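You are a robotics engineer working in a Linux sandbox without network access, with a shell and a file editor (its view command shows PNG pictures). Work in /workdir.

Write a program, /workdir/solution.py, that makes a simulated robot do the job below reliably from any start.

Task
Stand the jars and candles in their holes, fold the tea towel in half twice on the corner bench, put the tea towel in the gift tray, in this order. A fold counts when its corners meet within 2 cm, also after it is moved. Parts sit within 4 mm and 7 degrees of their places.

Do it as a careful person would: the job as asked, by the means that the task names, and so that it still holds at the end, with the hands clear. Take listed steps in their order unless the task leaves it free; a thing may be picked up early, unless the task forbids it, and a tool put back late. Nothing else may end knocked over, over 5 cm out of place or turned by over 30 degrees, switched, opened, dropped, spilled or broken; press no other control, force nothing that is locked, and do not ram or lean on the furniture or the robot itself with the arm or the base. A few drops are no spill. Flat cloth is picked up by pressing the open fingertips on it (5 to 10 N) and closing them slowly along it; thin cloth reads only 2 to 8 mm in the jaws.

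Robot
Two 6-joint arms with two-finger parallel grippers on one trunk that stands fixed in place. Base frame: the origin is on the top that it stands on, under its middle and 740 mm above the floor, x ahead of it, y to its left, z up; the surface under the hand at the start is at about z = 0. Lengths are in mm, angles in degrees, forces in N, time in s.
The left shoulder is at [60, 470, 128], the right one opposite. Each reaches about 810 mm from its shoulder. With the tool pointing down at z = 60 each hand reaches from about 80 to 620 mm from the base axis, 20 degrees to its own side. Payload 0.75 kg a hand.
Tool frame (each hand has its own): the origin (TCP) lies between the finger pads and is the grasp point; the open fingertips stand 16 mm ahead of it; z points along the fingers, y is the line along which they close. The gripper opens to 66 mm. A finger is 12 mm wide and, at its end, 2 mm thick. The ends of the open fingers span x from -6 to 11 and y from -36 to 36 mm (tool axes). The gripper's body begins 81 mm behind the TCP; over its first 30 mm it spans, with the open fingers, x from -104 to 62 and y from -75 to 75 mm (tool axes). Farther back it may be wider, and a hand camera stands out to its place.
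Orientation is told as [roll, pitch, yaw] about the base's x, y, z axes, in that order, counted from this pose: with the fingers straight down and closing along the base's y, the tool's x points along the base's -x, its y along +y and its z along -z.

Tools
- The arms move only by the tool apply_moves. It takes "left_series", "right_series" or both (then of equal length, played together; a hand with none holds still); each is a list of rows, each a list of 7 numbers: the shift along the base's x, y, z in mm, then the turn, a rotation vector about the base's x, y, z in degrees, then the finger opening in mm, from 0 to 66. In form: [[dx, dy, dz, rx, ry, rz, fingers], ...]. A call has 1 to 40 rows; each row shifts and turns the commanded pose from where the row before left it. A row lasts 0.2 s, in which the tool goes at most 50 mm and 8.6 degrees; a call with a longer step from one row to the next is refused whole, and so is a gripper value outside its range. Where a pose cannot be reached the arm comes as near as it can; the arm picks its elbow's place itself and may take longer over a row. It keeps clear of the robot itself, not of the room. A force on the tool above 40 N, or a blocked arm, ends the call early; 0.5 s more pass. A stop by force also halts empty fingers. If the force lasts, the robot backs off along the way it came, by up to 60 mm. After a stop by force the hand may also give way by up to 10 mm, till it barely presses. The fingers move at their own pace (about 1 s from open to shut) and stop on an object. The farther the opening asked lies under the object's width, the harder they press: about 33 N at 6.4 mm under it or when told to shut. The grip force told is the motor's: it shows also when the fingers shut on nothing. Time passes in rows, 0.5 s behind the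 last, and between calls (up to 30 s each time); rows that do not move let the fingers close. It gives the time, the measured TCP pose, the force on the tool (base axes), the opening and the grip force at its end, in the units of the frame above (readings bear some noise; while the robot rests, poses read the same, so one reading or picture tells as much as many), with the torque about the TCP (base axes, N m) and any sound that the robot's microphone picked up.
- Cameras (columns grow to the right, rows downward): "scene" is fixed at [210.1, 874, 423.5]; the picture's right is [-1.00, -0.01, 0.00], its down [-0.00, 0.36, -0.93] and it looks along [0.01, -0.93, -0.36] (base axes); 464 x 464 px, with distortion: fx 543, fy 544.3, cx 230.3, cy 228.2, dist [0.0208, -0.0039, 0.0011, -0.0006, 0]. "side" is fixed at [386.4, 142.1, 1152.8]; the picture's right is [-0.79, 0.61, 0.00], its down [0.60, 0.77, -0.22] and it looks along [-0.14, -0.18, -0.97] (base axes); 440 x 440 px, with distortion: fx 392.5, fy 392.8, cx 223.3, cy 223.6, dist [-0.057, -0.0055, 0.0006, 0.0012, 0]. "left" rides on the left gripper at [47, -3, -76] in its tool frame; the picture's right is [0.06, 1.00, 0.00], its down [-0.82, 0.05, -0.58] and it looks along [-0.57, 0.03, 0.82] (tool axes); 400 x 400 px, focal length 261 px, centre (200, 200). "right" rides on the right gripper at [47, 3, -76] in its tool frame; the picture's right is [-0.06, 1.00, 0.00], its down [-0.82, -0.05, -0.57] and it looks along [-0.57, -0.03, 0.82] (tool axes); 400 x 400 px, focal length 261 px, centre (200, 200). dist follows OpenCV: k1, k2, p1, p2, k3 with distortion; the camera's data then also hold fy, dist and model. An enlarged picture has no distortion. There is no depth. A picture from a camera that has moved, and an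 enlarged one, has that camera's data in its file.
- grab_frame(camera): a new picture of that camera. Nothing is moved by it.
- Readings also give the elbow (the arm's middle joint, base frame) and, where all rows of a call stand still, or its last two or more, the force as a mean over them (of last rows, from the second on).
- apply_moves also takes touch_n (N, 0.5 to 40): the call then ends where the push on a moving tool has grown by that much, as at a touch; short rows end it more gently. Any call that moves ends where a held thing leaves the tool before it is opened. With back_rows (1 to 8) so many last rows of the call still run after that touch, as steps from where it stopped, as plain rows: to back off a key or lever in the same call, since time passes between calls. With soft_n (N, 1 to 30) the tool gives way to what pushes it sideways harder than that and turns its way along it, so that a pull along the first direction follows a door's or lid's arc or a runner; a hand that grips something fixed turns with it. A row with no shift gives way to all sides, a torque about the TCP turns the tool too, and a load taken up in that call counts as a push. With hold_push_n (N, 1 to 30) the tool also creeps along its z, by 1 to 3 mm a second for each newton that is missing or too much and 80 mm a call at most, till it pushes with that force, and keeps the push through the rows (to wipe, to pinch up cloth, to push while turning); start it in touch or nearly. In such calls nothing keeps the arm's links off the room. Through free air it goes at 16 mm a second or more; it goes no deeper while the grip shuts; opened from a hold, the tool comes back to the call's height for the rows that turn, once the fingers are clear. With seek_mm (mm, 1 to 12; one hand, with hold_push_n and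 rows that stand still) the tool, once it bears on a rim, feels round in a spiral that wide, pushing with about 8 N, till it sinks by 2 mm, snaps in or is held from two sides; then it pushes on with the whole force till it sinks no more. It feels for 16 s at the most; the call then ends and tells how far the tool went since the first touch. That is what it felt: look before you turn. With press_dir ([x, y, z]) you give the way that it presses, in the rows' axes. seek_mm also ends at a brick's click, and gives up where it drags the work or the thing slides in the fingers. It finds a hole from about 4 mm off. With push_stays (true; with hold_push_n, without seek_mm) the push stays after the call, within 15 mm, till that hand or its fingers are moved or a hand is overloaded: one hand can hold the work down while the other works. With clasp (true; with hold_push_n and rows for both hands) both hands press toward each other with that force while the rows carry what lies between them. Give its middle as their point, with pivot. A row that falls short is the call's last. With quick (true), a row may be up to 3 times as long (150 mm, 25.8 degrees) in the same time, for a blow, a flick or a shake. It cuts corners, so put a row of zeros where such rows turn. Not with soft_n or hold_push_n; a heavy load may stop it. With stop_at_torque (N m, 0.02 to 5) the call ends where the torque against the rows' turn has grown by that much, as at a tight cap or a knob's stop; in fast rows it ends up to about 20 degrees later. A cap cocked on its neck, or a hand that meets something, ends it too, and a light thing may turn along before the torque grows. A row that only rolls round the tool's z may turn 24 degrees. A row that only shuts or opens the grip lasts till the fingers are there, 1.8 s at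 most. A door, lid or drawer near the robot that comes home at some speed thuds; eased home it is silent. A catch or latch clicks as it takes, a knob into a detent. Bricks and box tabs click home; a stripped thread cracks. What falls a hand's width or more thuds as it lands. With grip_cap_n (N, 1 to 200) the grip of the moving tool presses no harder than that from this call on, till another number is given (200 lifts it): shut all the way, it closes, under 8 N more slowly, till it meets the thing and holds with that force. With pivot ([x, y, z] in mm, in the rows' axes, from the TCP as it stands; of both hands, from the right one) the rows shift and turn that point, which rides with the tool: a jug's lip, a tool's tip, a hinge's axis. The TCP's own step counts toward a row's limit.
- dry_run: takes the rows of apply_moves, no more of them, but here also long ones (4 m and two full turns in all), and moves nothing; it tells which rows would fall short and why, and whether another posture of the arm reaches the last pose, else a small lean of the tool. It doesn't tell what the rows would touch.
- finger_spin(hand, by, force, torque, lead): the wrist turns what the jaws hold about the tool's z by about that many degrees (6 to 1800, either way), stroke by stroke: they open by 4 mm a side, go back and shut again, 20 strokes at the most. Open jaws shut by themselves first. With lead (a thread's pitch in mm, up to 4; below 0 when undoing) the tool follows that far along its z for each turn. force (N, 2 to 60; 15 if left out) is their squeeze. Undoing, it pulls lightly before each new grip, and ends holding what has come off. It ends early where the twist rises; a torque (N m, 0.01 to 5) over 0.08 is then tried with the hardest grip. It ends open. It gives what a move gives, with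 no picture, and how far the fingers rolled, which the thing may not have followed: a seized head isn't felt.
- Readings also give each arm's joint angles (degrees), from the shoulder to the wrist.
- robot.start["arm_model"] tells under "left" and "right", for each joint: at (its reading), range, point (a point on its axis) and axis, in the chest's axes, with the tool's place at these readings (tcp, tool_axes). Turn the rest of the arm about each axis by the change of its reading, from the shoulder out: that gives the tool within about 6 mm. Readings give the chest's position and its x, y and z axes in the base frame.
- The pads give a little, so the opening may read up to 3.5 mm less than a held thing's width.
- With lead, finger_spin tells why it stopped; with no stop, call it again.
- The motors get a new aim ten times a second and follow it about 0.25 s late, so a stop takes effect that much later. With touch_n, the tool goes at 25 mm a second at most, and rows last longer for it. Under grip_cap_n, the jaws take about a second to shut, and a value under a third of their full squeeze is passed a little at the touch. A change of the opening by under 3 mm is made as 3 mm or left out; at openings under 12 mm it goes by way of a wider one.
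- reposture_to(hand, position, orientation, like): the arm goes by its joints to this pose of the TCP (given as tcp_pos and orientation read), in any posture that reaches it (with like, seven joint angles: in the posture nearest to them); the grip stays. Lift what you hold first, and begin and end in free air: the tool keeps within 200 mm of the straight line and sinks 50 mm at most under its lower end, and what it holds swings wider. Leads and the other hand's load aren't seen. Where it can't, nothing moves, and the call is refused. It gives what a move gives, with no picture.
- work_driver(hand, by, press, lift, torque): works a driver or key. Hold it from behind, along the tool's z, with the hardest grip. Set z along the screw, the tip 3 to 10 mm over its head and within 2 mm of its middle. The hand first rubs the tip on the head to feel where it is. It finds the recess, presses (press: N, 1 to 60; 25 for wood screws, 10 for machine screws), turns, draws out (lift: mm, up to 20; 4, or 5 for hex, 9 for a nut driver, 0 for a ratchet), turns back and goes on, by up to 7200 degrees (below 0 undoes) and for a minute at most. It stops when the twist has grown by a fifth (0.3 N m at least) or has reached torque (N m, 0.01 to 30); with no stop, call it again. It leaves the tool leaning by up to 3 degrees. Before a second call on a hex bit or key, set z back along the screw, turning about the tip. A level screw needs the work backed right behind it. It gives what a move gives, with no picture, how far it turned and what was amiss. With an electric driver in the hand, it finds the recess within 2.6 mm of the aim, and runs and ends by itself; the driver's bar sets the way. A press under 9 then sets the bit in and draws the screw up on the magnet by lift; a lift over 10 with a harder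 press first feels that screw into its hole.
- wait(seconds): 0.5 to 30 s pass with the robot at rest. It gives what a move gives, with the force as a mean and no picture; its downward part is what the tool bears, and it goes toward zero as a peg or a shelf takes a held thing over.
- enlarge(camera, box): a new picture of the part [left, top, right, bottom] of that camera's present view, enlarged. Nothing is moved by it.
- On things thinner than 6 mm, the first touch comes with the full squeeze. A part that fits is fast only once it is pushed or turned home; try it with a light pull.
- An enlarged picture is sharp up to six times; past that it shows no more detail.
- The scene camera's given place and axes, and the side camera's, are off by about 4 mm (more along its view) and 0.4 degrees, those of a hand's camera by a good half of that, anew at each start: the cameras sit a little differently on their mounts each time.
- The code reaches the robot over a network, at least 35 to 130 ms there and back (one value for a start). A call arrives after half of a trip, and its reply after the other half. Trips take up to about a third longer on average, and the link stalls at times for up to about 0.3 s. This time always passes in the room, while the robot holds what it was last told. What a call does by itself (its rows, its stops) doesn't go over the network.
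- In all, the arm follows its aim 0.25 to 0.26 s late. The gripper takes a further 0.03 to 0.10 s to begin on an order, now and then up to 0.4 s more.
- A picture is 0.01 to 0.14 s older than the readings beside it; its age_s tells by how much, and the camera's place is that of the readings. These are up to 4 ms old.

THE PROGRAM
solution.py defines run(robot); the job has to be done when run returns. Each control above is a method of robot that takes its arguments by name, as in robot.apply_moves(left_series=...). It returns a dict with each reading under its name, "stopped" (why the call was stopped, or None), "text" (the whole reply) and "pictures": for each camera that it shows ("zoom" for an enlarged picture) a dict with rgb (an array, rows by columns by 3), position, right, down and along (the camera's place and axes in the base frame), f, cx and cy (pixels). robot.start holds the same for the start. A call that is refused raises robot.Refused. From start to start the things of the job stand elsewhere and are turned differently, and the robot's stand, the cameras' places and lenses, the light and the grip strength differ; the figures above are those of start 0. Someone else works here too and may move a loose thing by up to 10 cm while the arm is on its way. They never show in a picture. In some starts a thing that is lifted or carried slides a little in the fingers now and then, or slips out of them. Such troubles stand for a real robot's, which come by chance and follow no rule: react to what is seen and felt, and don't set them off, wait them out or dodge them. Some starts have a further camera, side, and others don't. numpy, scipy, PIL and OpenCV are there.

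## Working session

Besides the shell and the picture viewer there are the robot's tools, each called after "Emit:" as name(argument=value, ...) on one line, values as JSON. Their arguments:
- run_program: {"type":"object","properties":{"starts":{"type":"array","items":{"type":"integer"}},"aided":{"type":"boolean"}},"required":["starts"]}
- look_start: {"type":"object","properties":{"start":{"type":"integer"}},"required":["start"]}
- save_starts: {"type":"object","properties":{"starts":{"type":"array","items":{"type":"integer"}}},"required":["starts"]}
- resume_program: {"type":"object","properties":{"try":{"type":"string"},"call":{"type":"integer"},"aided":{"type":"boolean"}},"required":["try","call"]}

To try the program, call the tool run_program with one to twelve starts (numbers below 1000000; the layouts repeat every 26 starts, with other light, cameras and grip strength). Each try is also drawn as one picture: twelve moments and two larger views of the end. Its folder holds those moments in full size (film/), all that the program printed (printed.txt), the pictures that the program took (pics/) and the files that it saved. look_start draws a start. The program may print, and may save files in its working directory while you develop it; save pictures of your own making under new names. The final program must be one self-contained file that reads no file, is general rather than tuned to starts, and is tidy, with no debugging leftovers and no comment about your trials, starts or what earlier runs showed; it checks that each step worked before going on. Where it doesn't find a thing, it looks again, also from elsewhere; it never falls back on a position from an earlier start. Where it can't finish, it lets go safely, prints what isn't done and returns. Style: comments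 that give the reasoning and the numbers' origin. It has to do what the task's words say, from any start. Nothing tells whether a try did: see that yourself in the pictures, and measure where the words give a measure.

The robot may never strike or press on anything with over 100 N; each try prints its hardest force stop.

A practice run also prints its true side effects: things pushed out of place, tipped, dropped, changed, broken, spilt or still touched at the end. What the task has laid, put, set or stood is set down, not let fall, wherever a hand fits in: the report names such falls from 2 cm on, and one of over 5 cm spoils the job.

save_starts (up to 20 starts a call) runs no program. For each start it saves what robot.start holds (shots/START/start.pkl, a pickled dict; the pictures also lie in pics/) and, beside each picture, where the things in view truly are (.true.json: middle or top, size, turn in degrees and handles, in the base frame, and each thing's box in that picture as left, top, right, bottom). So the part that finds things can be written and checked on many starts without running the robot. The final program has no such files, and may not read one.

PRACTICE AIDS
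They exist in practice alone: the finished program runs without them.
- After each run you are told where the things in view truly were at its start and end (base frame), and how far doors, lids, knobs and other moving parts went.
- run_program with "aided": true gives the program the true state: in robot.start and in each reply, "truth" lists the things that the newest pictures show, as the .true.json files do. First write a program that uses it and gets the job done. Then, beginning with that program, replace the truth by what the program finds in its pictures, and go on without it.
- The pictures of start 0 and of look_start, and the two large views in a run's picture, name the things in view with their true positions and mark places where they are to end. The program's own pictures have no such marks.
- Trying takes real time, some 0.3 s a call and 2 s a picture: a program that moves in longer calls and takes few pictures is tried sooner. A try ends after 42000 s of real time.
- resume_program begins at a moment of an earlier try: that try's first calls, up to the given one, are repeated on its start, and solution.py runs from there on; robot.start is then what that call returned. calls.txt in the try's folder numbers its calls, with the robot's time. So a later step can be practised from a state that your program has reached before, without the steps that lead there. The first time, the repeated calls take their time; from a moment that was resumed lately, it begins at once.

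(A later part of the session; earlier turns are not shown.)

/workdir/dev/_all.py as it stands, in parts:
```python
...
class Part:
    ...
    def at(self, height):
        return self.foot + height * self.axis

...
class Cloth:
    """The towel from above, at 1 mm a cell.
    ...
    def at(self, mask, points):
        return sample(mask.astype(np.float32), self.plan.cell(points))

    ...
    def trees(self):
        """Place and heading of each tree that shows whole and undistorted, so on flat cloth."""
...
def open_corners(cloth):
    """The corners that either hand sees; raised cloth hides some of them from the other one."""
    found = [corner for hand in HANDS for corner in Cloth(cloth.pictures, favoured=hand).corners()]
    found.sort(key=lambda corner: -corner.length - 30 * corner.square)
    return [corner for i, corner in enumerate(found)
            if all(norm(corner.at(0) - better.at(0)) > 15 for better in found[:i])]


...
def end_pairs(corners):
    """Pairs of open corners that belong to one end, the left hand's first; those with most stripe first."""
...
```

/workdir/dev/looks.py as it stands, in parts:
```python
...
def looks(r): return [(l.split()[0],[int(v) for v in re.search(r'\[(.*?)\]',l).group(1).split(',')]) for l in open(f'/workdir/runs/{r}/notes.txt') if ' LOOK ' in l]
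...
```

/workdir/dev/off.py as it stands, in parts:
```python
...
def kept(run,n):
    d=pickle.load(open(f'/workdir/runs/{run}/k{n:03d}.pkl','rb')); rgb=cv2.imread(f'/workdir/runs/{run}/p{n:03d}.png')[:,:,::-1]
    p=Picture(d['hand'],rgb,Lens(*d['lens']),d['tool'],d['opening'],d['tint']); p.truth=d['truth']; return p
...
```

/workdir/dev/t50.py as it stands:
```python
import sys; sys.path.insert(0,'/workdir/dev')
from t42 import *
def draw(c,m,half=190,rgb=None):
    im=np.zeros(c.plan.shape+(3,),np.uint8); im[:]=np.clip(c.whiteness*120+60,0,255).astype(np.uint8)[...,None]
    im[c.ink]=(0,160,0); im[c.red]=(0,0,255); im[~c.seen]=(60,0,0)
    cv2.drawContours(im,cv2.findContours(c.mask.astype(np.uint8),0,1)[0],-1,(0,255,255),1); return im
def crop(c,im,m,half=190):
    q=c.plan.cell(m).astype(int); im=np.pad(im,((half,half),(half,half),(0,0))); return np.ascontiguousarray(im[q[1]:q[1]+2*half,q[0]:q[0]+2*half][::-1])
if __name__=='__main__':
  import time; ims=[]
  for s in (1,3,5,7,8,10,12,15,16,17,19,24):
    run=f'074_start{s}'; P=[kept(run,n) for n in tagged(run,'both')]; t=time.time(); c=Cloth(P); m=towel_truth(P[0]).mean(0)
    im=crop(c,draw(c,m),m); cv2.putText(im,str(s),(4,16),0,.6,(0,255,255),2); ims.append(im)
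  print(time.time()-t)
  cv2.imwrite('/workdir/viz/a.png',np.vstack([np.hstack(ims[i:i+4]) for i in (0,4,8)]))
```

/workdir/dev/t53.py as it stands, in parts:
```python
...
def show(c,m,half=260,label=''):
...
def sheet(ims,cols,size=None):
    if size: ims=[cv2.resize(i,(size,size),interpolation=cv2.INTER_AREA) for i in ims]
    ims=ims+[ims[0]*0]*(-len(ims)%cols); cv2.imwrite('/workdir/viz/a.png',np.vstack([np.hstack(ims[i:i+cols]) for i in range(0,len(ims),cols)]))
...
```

```bash
cd /workdir; cat src/45_eyes.py; ls exp; ls runs | tail -30 | tr '\n' ' '
```

```text
# ---------------------------------------------------------------- the hand cameras

CAMERA_PLACE = {LEFT: vec(47, -3, -76), RIGHT: vec(47, 3, -76)}
# The middle of what the open fingers leave clear in a hand camera's picture, in tool axes.
CLEAR_VIEW = unit(vec(-0.38, 0, 0.92))


def looking_at(hand, eye, target, facing):
    """The tool pose with the camera at `eye` and `target` in clear view, its far side toward `facing`."""
    axes = tool_axes(facing)
    now, wanted = axes @ CLEAR_VIEW, unit(target - eye)
    axes = turn(unit(np.cross(now, wanted)) * np.degrees(np.arccos(np.clip(now @ wanted, -1, 1)))) @ axes
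    return eye - axes @ CAMERA_PLACE[hand], axes


class Eyes:
    """Takes the hand cameras' pictures, and keeps the tray and the arms' errors up to date by them."""

    def __init__(self, body):
        self.body, self.robot = body, body.robot
        self.survey = Survey(body)
        self.mount, self.room, self.tint = {}, {}, dict.fromkeys(HANDS)
        for hand in HANDS:
            shot = self.robot.start["pictures"][hand]
            told = Rotation.from_matrix(np.array([shot["right"], shot["down"], shot["along"]]).T).as_matrix()
            self.mount[hand] = [CAMERA_PLACE[hand].copy(), body.arm[hand].read_axes.T @ told]
            picture = self.picture(hand, shot)
            self.measure_mount(picture)
            clear = np.pad(~picture.fingers(66), 1)
            self.room[hand] = (ndimage.distance_transform_edt(clear) - ndimage.distance_transform_edt(~clear))[1:-1, 1:-1]

    @property
    def tray(self):
        return self.survey.tray

    def measure_mount(self, picture):
        offset, share = camera_offset(picture)
        if share > 0.7:
            self.mount[picture.hand][0] += offset
        return share > 0.7

    def lens(self, hand, tool, shot):
        (place, axes), (mount_place, mount_axes) = tool, self.mount[hand]
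        return Lens(place + axes @ mount_place, axes @ mount_axes, shot["f"], vec(shot["cx"], shot["cy"]))

    def picture(self, hand, shot):
        arm = self.body.arm[hand]
        picture = Picture(hand, shot["rgb"], self.lens(hand, arm.pose, shot), arm.pose, arm.opening, self.tint[hand])
        picture.shot, picture.read_pose = shot, (arm.read_place, arm.read_axes)
        return picture

    def refresh(self, picture):
        picture.tool = self.body.arm[picture.hand].bias.true_pose(*picture.read_pose)
        picture.lens = self.lens(picture.hand, picture.tool, picture.shot)

    def look(self, hand, points=None, margin=0.0):
        """A new picture; with `points`, enlarged to hold them and `margin` mm around them."""
        if points is not None:
            shot = self.robot.start["pictures"][hand]
            size = shot["rgb"].shape[0]
            lens = self.lens(hand, self.body.arm[hand].pose, shot)
            around = np.reshape(points, (-1, 1, 3)) + margin * raised(circle(8), 0)
            pixels = np.clip(np.nan_to_num(lens.pixels(around.reshape(-1, 3))), 0, size)
            low, high = pixels.min(0), pixels.max(0)
            side = int(np.clip((high - low).max(), size / 5, size))
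            left, top = np.clip((low + high - side) / 2, 0, size - side).astype(int).tolist()
            if side < 0.9 * size:
                reply = self.robot.enlarge(camera=hand, box=[left, top, left + side, top + side])
                return self.picture(hand, reply["pictures"]["zoom"])
        return self.picture(hand, self.robot.grab_frame(camera=hand)["pictures"][hand])

    def room_in_view(self, hand, pose, points):
        """How many pixels the worst of `points` would lie clear of the open fingers and the picture's rim."""
        lens = self.lens(hand, pose, self.robot.start["pictures"][hand])
        return sample(self.room[hand], lens.pixels(np.array(points)), -300.0).min()

    def look_at_tray(self, hand):
        corners = TRAY_HALF * [[1, 1], [1, -1], [-1, -1], [-1, 1]]
        return self.look(hand, self.tray.to_base(corners, TRAY_TOP), 40)

    def track_tray(self, picture, least=60):
        """Learns from a picture that shows the tray where it is expected; says whether it did."""
        spread = np.sqrt(np.diag(self.survey.doubt(picture)))
        fit = lambda start: fit_tray(picture, self.tray, 3 * spread + [1, 1, 1, 5, 5, 5], (12, 9, 6, 4, 2.5), start)
        best = fit(np.zeros(6))
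        if best[3] < 0.9:
            best = max(best, fit(self.aim_at_tray(picture, self.tray)), key=lambda result: result[2])
        change, information, count, share = best
        if count < least or share < 0.62 or self.survey.surprise(picture, change, information) > 40:
            return False
        self.survey.learn(picture, change, information)
        self.refresh(picture)
        return True

    @staticmethod
    def aim_at_tray(picture, tray):
        """The camera's turn that best lays the tray's outline over the wood in the picture."""
        own = Plan(-TRAY_HALF + 4, TRAY_HALF, 10.0).xy.reshape(-1, 2)
        points = tray.to_base(own, TRAY_TOP)
        rim, outward = box_sides(0, TRAY_HALF, 20)
        around = tray.to_base(rim + 14 * outward, TRAY_TOP / 2)
        wood = blur(1.0 * picture.wood - picture.bench, 1.5)

        def score(turned):
            lens = picture.lens.moved(vec(picture.lens.axes @ turned, 0, 0, 0))
            return sample(wood, lens.pixels(points)).sum() - 2 * sample(wood, lens.pixels(around)).sum()

        best = np.zeros(3)
        for step, count in ((2.0, 4), (0.7, 2)):
            steps = step * np.arange(-count, count + 1)
            best = max((best + (a, b, c) for a in steps for b in steps for c in (-1.5 * step, 0, 1.5 * step)), key=score)
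        return vec(picture.lens.axes @ best, 0, 0, 0)

    def find_tray(self, picture):
        """Looks for the tray anywhere in the picture; says whether it was found."""
        fits = []
        for pose in search_tray(picture):
            _, _, count, share = fit = fit_tray(picture, Tray(pose), [3, 3, 3, 25, 25, 12], (12, 9, 6, 4, 2.5))
            if count > 90 and share > 0.68:
                fits.append((count * share ** 2, pose, fit))
        if not fits:
            return False
        _, pose, (change, information, _, _) = max(fits, key=lambda entry: entry[0])
        self.survey.restart_tray(pose)
        self.survey.learn(picture, change, information)
        self.refresh(picture)
        return True
base.py
common.py
e1.py
e2.py
e3.py
e4.py
e5.py
e6.py
e7.py
f1.py
f2.py
f3.py
f4.py
f5.py
f6.py
g1.py
h1.py
h2.py
h3.py
i1.py
i2.py
j1.py
k1.py
spy_parts.py
spy_track.py
074_start3 074_start5 074_start7 074_start8 075_start2 076_start2 077_start2 078_start2 079_start2 080_start2 081_start2 082_start2 083_start2 084_start1 084_start10 084_start7 085_start1 085_start10 085_start15 085_start16 085_start5 085_start7 086_start10 086_start12 086_start15 086_start16 086_start19 086_start24 086_start5 086_start7 # NOTES (dev)
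```

```bash
cd /workdir/dev; python3 looks.py 086 rgb 6 260 :6 all; cat ../runs/086_start{16,24,10}/notes.txt | cut -c1-170
```

```text
#34 t59 LOOK [13, 14, 15, 16, 17, 18] (411,95,2) (327,-15,1) (387,-140,25) (457,54,1) gaps [138, 207, 61, 140, 237, 147]
#34 t59 drag {l:[(388,77,0)..(530,300,0)]} 0 -> False open 66.1 66.1
#34 t59 drag {l:[(388,77,0)..(530,330,0)]} 0 -> False open 66.1 66.1
#41 t81 drag {l:[(388,77,0)..(170,315,0)]} 28.2 -> True open 0.0 66.1
#41 t81 draw_off_tray Cloth [C-1(446,70,0)L62..C1(466,20,0)L48] -> True open 0.0 66.1
#46 t87 LOOK [19, 20, 21, 22] (197,315,1) (226,102,1) (295,-3,1) (343,169,1) gaps [214, 178, 206, 125, 332, 134]
#46 t87 drag {l:[(159,304,0)..(493,304,0)], r:[(285,21,0)..(146,127,0)]} -> False open 66.1 66.1
#46 t87 pull_apart Cloth [C1(276,7,0)L76,C1(179,305,0)L27] -> False open 66.1 66.1
#51 t91 LOOK [23, 24, 25, 26] (197,315,1) (226,102,1) (295,-3,1) (343,169,1) gaps [214, 178, 206, 125, 332, 134]
#51 t91 drag {l:[(160,303,0)..(493,303,0)], r:[(284,22,0)..(146,126,0)]} -> False open 66.1 66.1
#51 t91 pull_apart Cloth [C1(275,9,0)L76,C1(180,304,0)L27] -> False open 66.1 66.1
#56 t94 LOOK [27, 28, 29, 30] (197,315,1) (226,102,1) (295,-3,1) (343,169,1) gaps [214, 178, 206, 125, 332, 134]
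#56 t94 drag {l:[(160,303,0)..(496,303,0)], r:[(285,21,0)..(149,126,0)]} -> False open 66.1 66.1
#56 t94 pull_apart Cloth [C1(275,8,0)L76] -> False open 66.1 66.1
#61 t98 LOOK [31, 32, 33, 34] (197,315,1) (226,102,1) (295,-3,1) (343,169,1) gaps [214, 178, 206, 125, 332, 134]
#61 t98 drag {l:[(161,304,0)..(496,304,0)], r:[(285,22,0)..(149,127,0)]} -> False open 66.1 66.1
#61 t98 pull_apart Cloth [C1(275,9,0)L76] -> False open 66.1 66.1
#66 t101 LOOK [35, 36, 37, 38] (197,315,1) (226,102,1) (295,-3,1) (343,169,1) gaps [214, 178, 206, 125, 332, 134]
#66 t101 drag {l:[(160,303,0)..(496,303,0)], r:[(285,22,0)..(149,126,0)]} -> False open 66.1 66.1
#66 t101 pull_apart Cloth [C1(276,9,0)L76] -> False open 66.1 66.1
#66 t101 TROUBLE the tea towel cannot be spread out
#31 t57 LOOK [13, 14, 15, 16] (370,144,2) (300,11,1) (355,-52,1) (417,96,1) gaps [150, 160, 67, 83, 196, 144]
#31 t57 drag {l:[(351,121,0)..(530,240,0)]} 0 -> False open 66.1 66.1
#31 t57 drag {l:[(351,121,0)..(530,225,0)]} 0 -> False open 66.1 66.1
#31 t57 drag {l:[(351,121,0)..(150,330,0)]} 40.1 -> False open 66.1 66.1
#38 t84 drag {l:[(351,121,0)..(524,220,0)]} 0 -> True open 0.0 66.1
#38 t84 draw_off_tray Cloth [C-1(444,97,0)L107..C-1(292,45,0)L25] -> True open 0.0 66.1
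#44 t94 LOOK [17, 18, 19, 20] (534,231,2) (346,113,1) (349,-51,1) (543,68,1) gaps [221, 227, 163, 164, 337, 202]
#51 t116 drag {l:[(515,209,0)..(513,198,0)], r:[(356,-40,0)..(165,21,0)]} -> True open 0.0 0.0
#51 t116 pull_apart Cloth [C1(530,213,0)L87,C-1(438,172,0)L101] -> True open 0.0 0.0
#61 t130 LOOK [21, 22, 23, 24, 25, 26] (530,226,2) (309,137,2) (156,8,1) (504,7,1) gaps [238, 348, 220, 200, 432, 234]
#68 t150 drag {l:[(511,206,0)..(510,196,0)], r:[(168,22,0)..(163,19,0)]} -> True open 0.0 0.0
#68 t150 pull_apart Cloth [C1(152,21,0)L126,C1(527,207,0)L66] -> True open 0.0 0.0
#74 t161 LOOK [27, 28, 29, 30] (527,226,2) (307,137,2) (151,1,1) (503,6,1) gaps [237, 352, 221, 206, 438, 235]
#81 t180 drag {l:[(505,207,0)..(510,197,0)], r:[(169,17,0)..(163,20,0)]} -> True open 0.0 0.0
#81 t180 pull_apart Cloth [C1(153,18,0)L342..C-1(416,190,0)L106] -> True open 0.0 0.0
#91 t194 LOOK [31, 32, 33, 34, 35, 36] (529,223,2) (306,137,1) (148,2,1) (500,5,1) gaps [239, 352, 219, 207, 440, 234]
#98 t213 drag {l:[(511,203,0)..(508,195,0)], r:[(168,17,0)..(161,18,0)]} -> True open 0.0 0.0
#98 t213 pull_apart Cloth [C1(152,19,0)L131,C1(526,204,0)L61] -> True open 0.0 0.0
#104 t224 LOOK [37, 38, 39, 40] (528,223,2) (305,137,1) (149,-2,1) (500,4,1) gaps [239, 351, 220, 208, 440, 236]
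#111 t244 drag {l:[(505,203,0)..(510,194,0)], r:[(167,13,0)..(163,17,0)]} -> True open 0.0 0.0
#111 t244 pull_apart Cloth [C1(151,15,0)L332..C-1(416,190,0)L106] -> True open 0.0 0.0
#111 t244 TROUBLE the tea towel cannot be spread out
#31 t57 LOOK [13, 14, 15, 16] (440,201,1) (372,74,3) (413,-22,1) (511,130,22) gaps [144, 182, 102, 104, 224, 151]
#31 t57 drag {l:[(433,178,0)..(490,227,0)], r:[(409,2,0)..(143,50,0)]} -> False open 66.1 66.1
#31 t57 pull_apart Cloth [C1(447,185,0)L56..C-1(475,43,0)L41] -> False open 66.1 66.1
#36 t61 LOOK [17, 18, 19, 20] (440,201,1) (372,74,3) (413,-22,1) (511,130,22) gaps [144, 182, 102, 104, 224, 151]
#36 t61 drag {l:[(433,178,0)..(490,227,0)], r:[(409,3,0)..(143,50,0)]} -> False open 66.1 66.1
#36 t61 pull_apart Cloth [C1(448,185,0)L56..C-1(476,44,0)L41] -> False open 66.1 66.1
#41 t65 LOOK [21, 22, 23, 24] (440,201,1) (372,74,3) (413,-22,1) (511,130,22) gaps [144, 182, 102, 104, 224, 151]
#41 t65 drag {l:[(433,178,0)..(490,227,0)], r:[(409,3,0)..(143,50,0)]} -> False open 66.1 66.1
#41 t65 pull_apart Cloth [C1(397,-7,0)L66..C-1(475,44,0)L41] -> False open 66.1 66.1
#46 t68 LOOK [25, 26, 27, 28] (440,201,1) (372,74,3) (413,-22,1) (511,130,22) gaps [144, 182, 102, 104, 224, 151]
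#46 t68 drag {l:[(433,178,0)..(490,227,0)], r:[(409,3,0)..(143,50,0)]} -> False open 66.1 66.1
#46 t68 pull_apart Cloth [C1(447,185,0)L56..C-1(475,43,0)L41] -> False open 66.1 66.1
#51 t71 LOOK [29, 30, 31, 32] (440,201,1) (372,74,3) (413,-22,1) (511,130,22) gaps [144, 182, 102, 104, 224, 151]
#51 t71 drag {l:[(433,177,0)..(490,227,0)], r:[(410,3,0)..(143,50,0)]} -> False open 66.1 66.1
#51 t71 pull_apart Cloth [C1(447,183,0)L56..C-1(476,44,0)L41] -> False open 66.1 66.1
#56 t75 LOOK [33, 34, 35, 36] (440,201,1) (372,74,3) (413,-22,1) (511,130,22) gaps [144, 182, 102, 104, 224, 151]
#56 t75 drag {l:[(433,178,0)..(490,227,0)], r:[(409,3,0)..(143,50,0)]} -> False open 66.1 66.1
#56 t75 pull_apart Cloth [C1(448,185,0)L56..C-1(386,99,0)L26] -> False open 66.1 66.1
#56 t75 TROUBLE the tea towel cannot be spread out
```

View /workdir/viz/a.png

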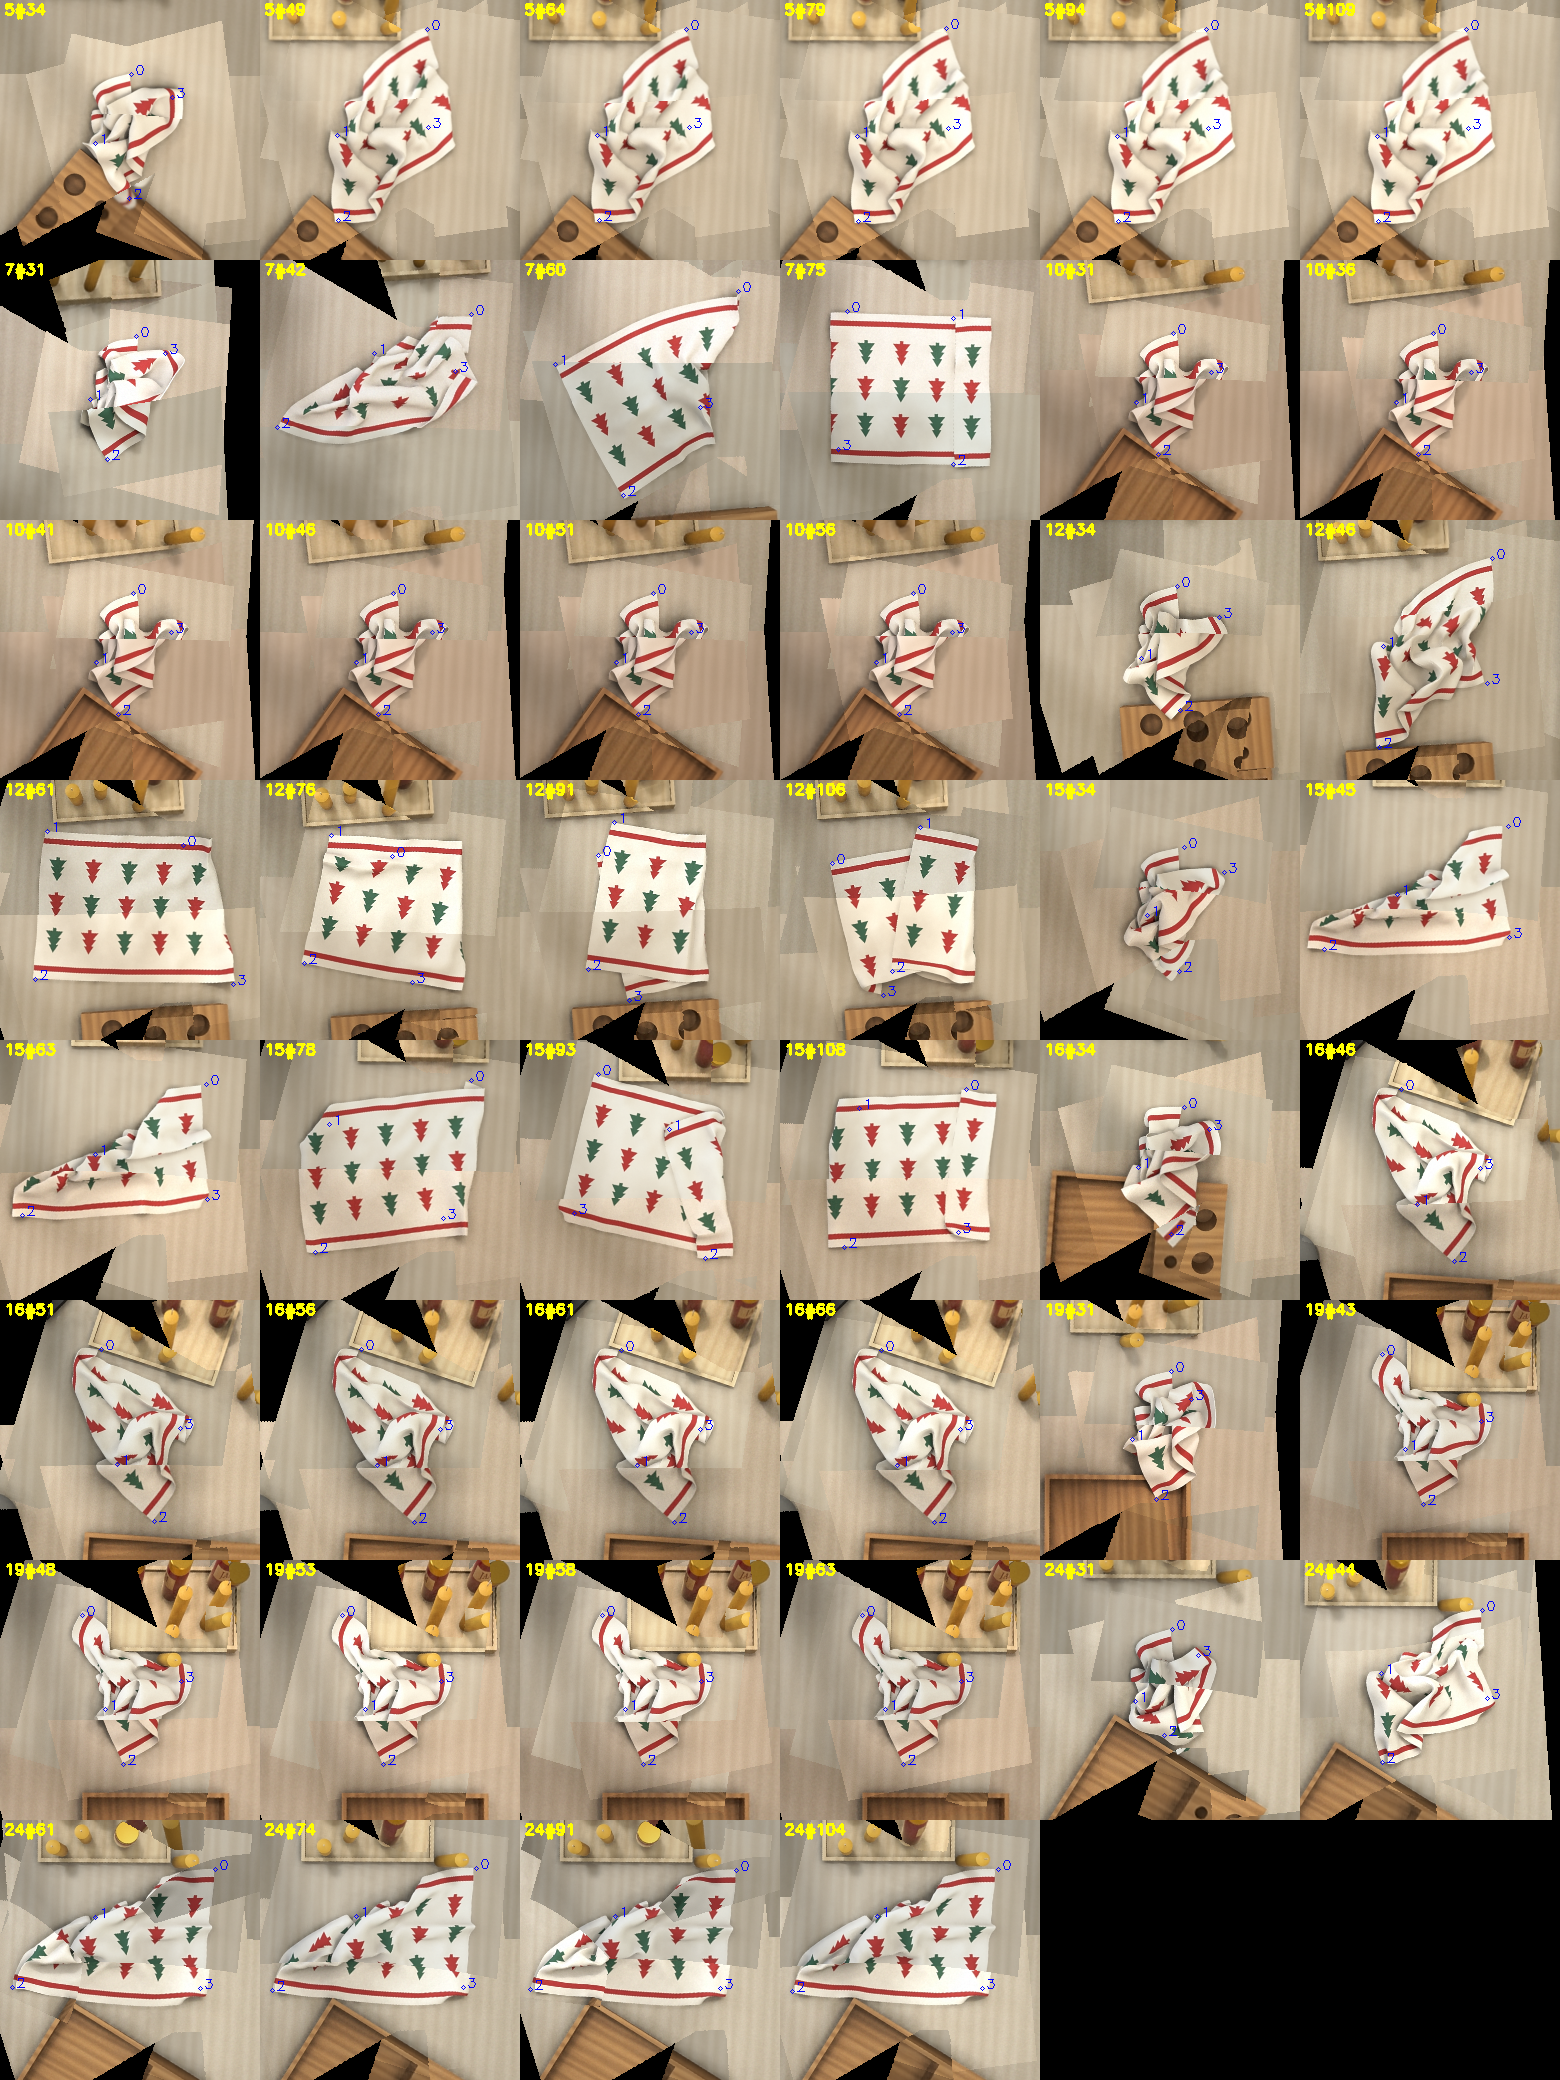

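```bash
cd /workdir/dev; cat t53.py | head -40; cat > t60.py <<'EOF'
from looks import *
ims=[]
for r,i in (('086_start24',2),('086_start24',3),('086_start24',1),('086_start7',1),('086_start15',1),('086_start5',1)):
    call,ns=looks(r)[i]; P=[kept(r,n) for n in ns]; c=Cloth(P); cs=open_corners(c)
    print(r,call,[(k.side,k.at(0)[:2].round().tolist(),int(k.length),k.square) for k in cs],len(end_pairs(cs)),len(c.trees()))
    ims.append(cv2.resize(show(c,c.middle,240),(480,480)))
sheet(ims,3)
EOF
python3 t60.py
```

```text
from t50 import *
def show(c,m,half=260,label=''):
    im=draw(c,m); P=lambda p:tuple(c.plan.cell(p).round().astype(int).tolist())
    for p,a in c.trees(): cv2.arrowedLine(im,P(p),P(p+25*toward(a)),(255,255,0),2)
    Cs=c.corners()
    for k in Cs:
        cv2.polylines(im,[c.plan.cell(k.line).round().astype(np.int32)],False,(0,255,255),2); cv2.circle(im,P(k.at(0)),6,(255,0,0) if k.side>0 else (255,0,255),2)
    for l in top_layers(c)[:2]:
        if len(l.own)>2: cv2.polylines(im,[c.plan.cell(l.at([100,0,0,100],[135,135,-135,-135])).round().astype(np.int32)],False,(255,128,0),1)
    im=crop(c,im,m,half); cv2.putText(im,label,(4,16),0,.6,(0,255,255),2); return im
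def sheet(ims,cols,size=None):
    if size: ims=[cv2.resize(i,(size,size),interpolation=cv2.INTER_AREA) for i in ims]
    ims=ims+[ims[0]*0]*(-len(ims)%cols); cv2.imwrite('/workdir/viz/a.png',np.vstack([np.hstack(ims[i:i+cols]) for i in range(0,len(ims),cols)]))
if __name__=='__main__':
    import time; ims=[]
    for run,ns in [(f'074_start{s}',tagged(f'074_start{s}','both')) for s in (1,3,5,7,8,10,12,15,16,17,19,24)]+[('084_start1',[3]),('084_start7',[3]),('084_start10',[3]),('078_start2',[2,3])]:
        P=[kept(run,n) for n in ns]; t=time.time(); c=Cloth(P); t1=time.time(); ims.append(show(c,c.middle,200,run)); print(run,round(t1-t,1),round(time.time()-t1,1),c.whole,[(k.side,k.length) for k in c.corners()])
    sheet(ims,4,380)
086_start24 #61 [(1, [152.0, 21.0], 125, np.True_), (1, [527.0, 207.0], 66, np.True_)] 0 5
086_start24 #74 [(1, [153.0, 18.0], 341, np.True_), (1, [521.0, 209.0], 96, np.True_), (-1, [416.0, 190.0], 106, np.False_)] 0 5
086_start24 #44 [(1, [530.0, 213.0], 86, np.True_), (-1, [438.0, 172.0], 101, np.False_)] 0 1
086_start7 #42 [(1, [143.0, 21.0], 257, np.True_), (-1, [401.0, 22.0], 261, np.False_), (-1, [418.0, 22.0], 140, np.False_), (-1, [422.0, 203.0], 71, np.True_), (1, [494.0, 192.0], 66, np.True_), (-1, [357.0, 158.0], 30, np.False_)] 1 1
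086_start15 #45 [(1, [131.0, -90.0], 372, np.True_), (-1, [501.0, -84.0], 370, np.False_), (1, [489.0, 96.0], 71, np.True_), (-1, [417.0, 80.0], 70, np.False_)] 1 2
086_start5 #49 [(1, [498.0, 244.0], 146, np.True_), (-1, [378.0, 147.0], 151, np.False_), (-1, [542.0, 64.0], 121, np.False_), (1, [321.0, -75.0], 76, np.False_), (-1, [430.0, -29.0], 25, np.False_)] 1 2
```

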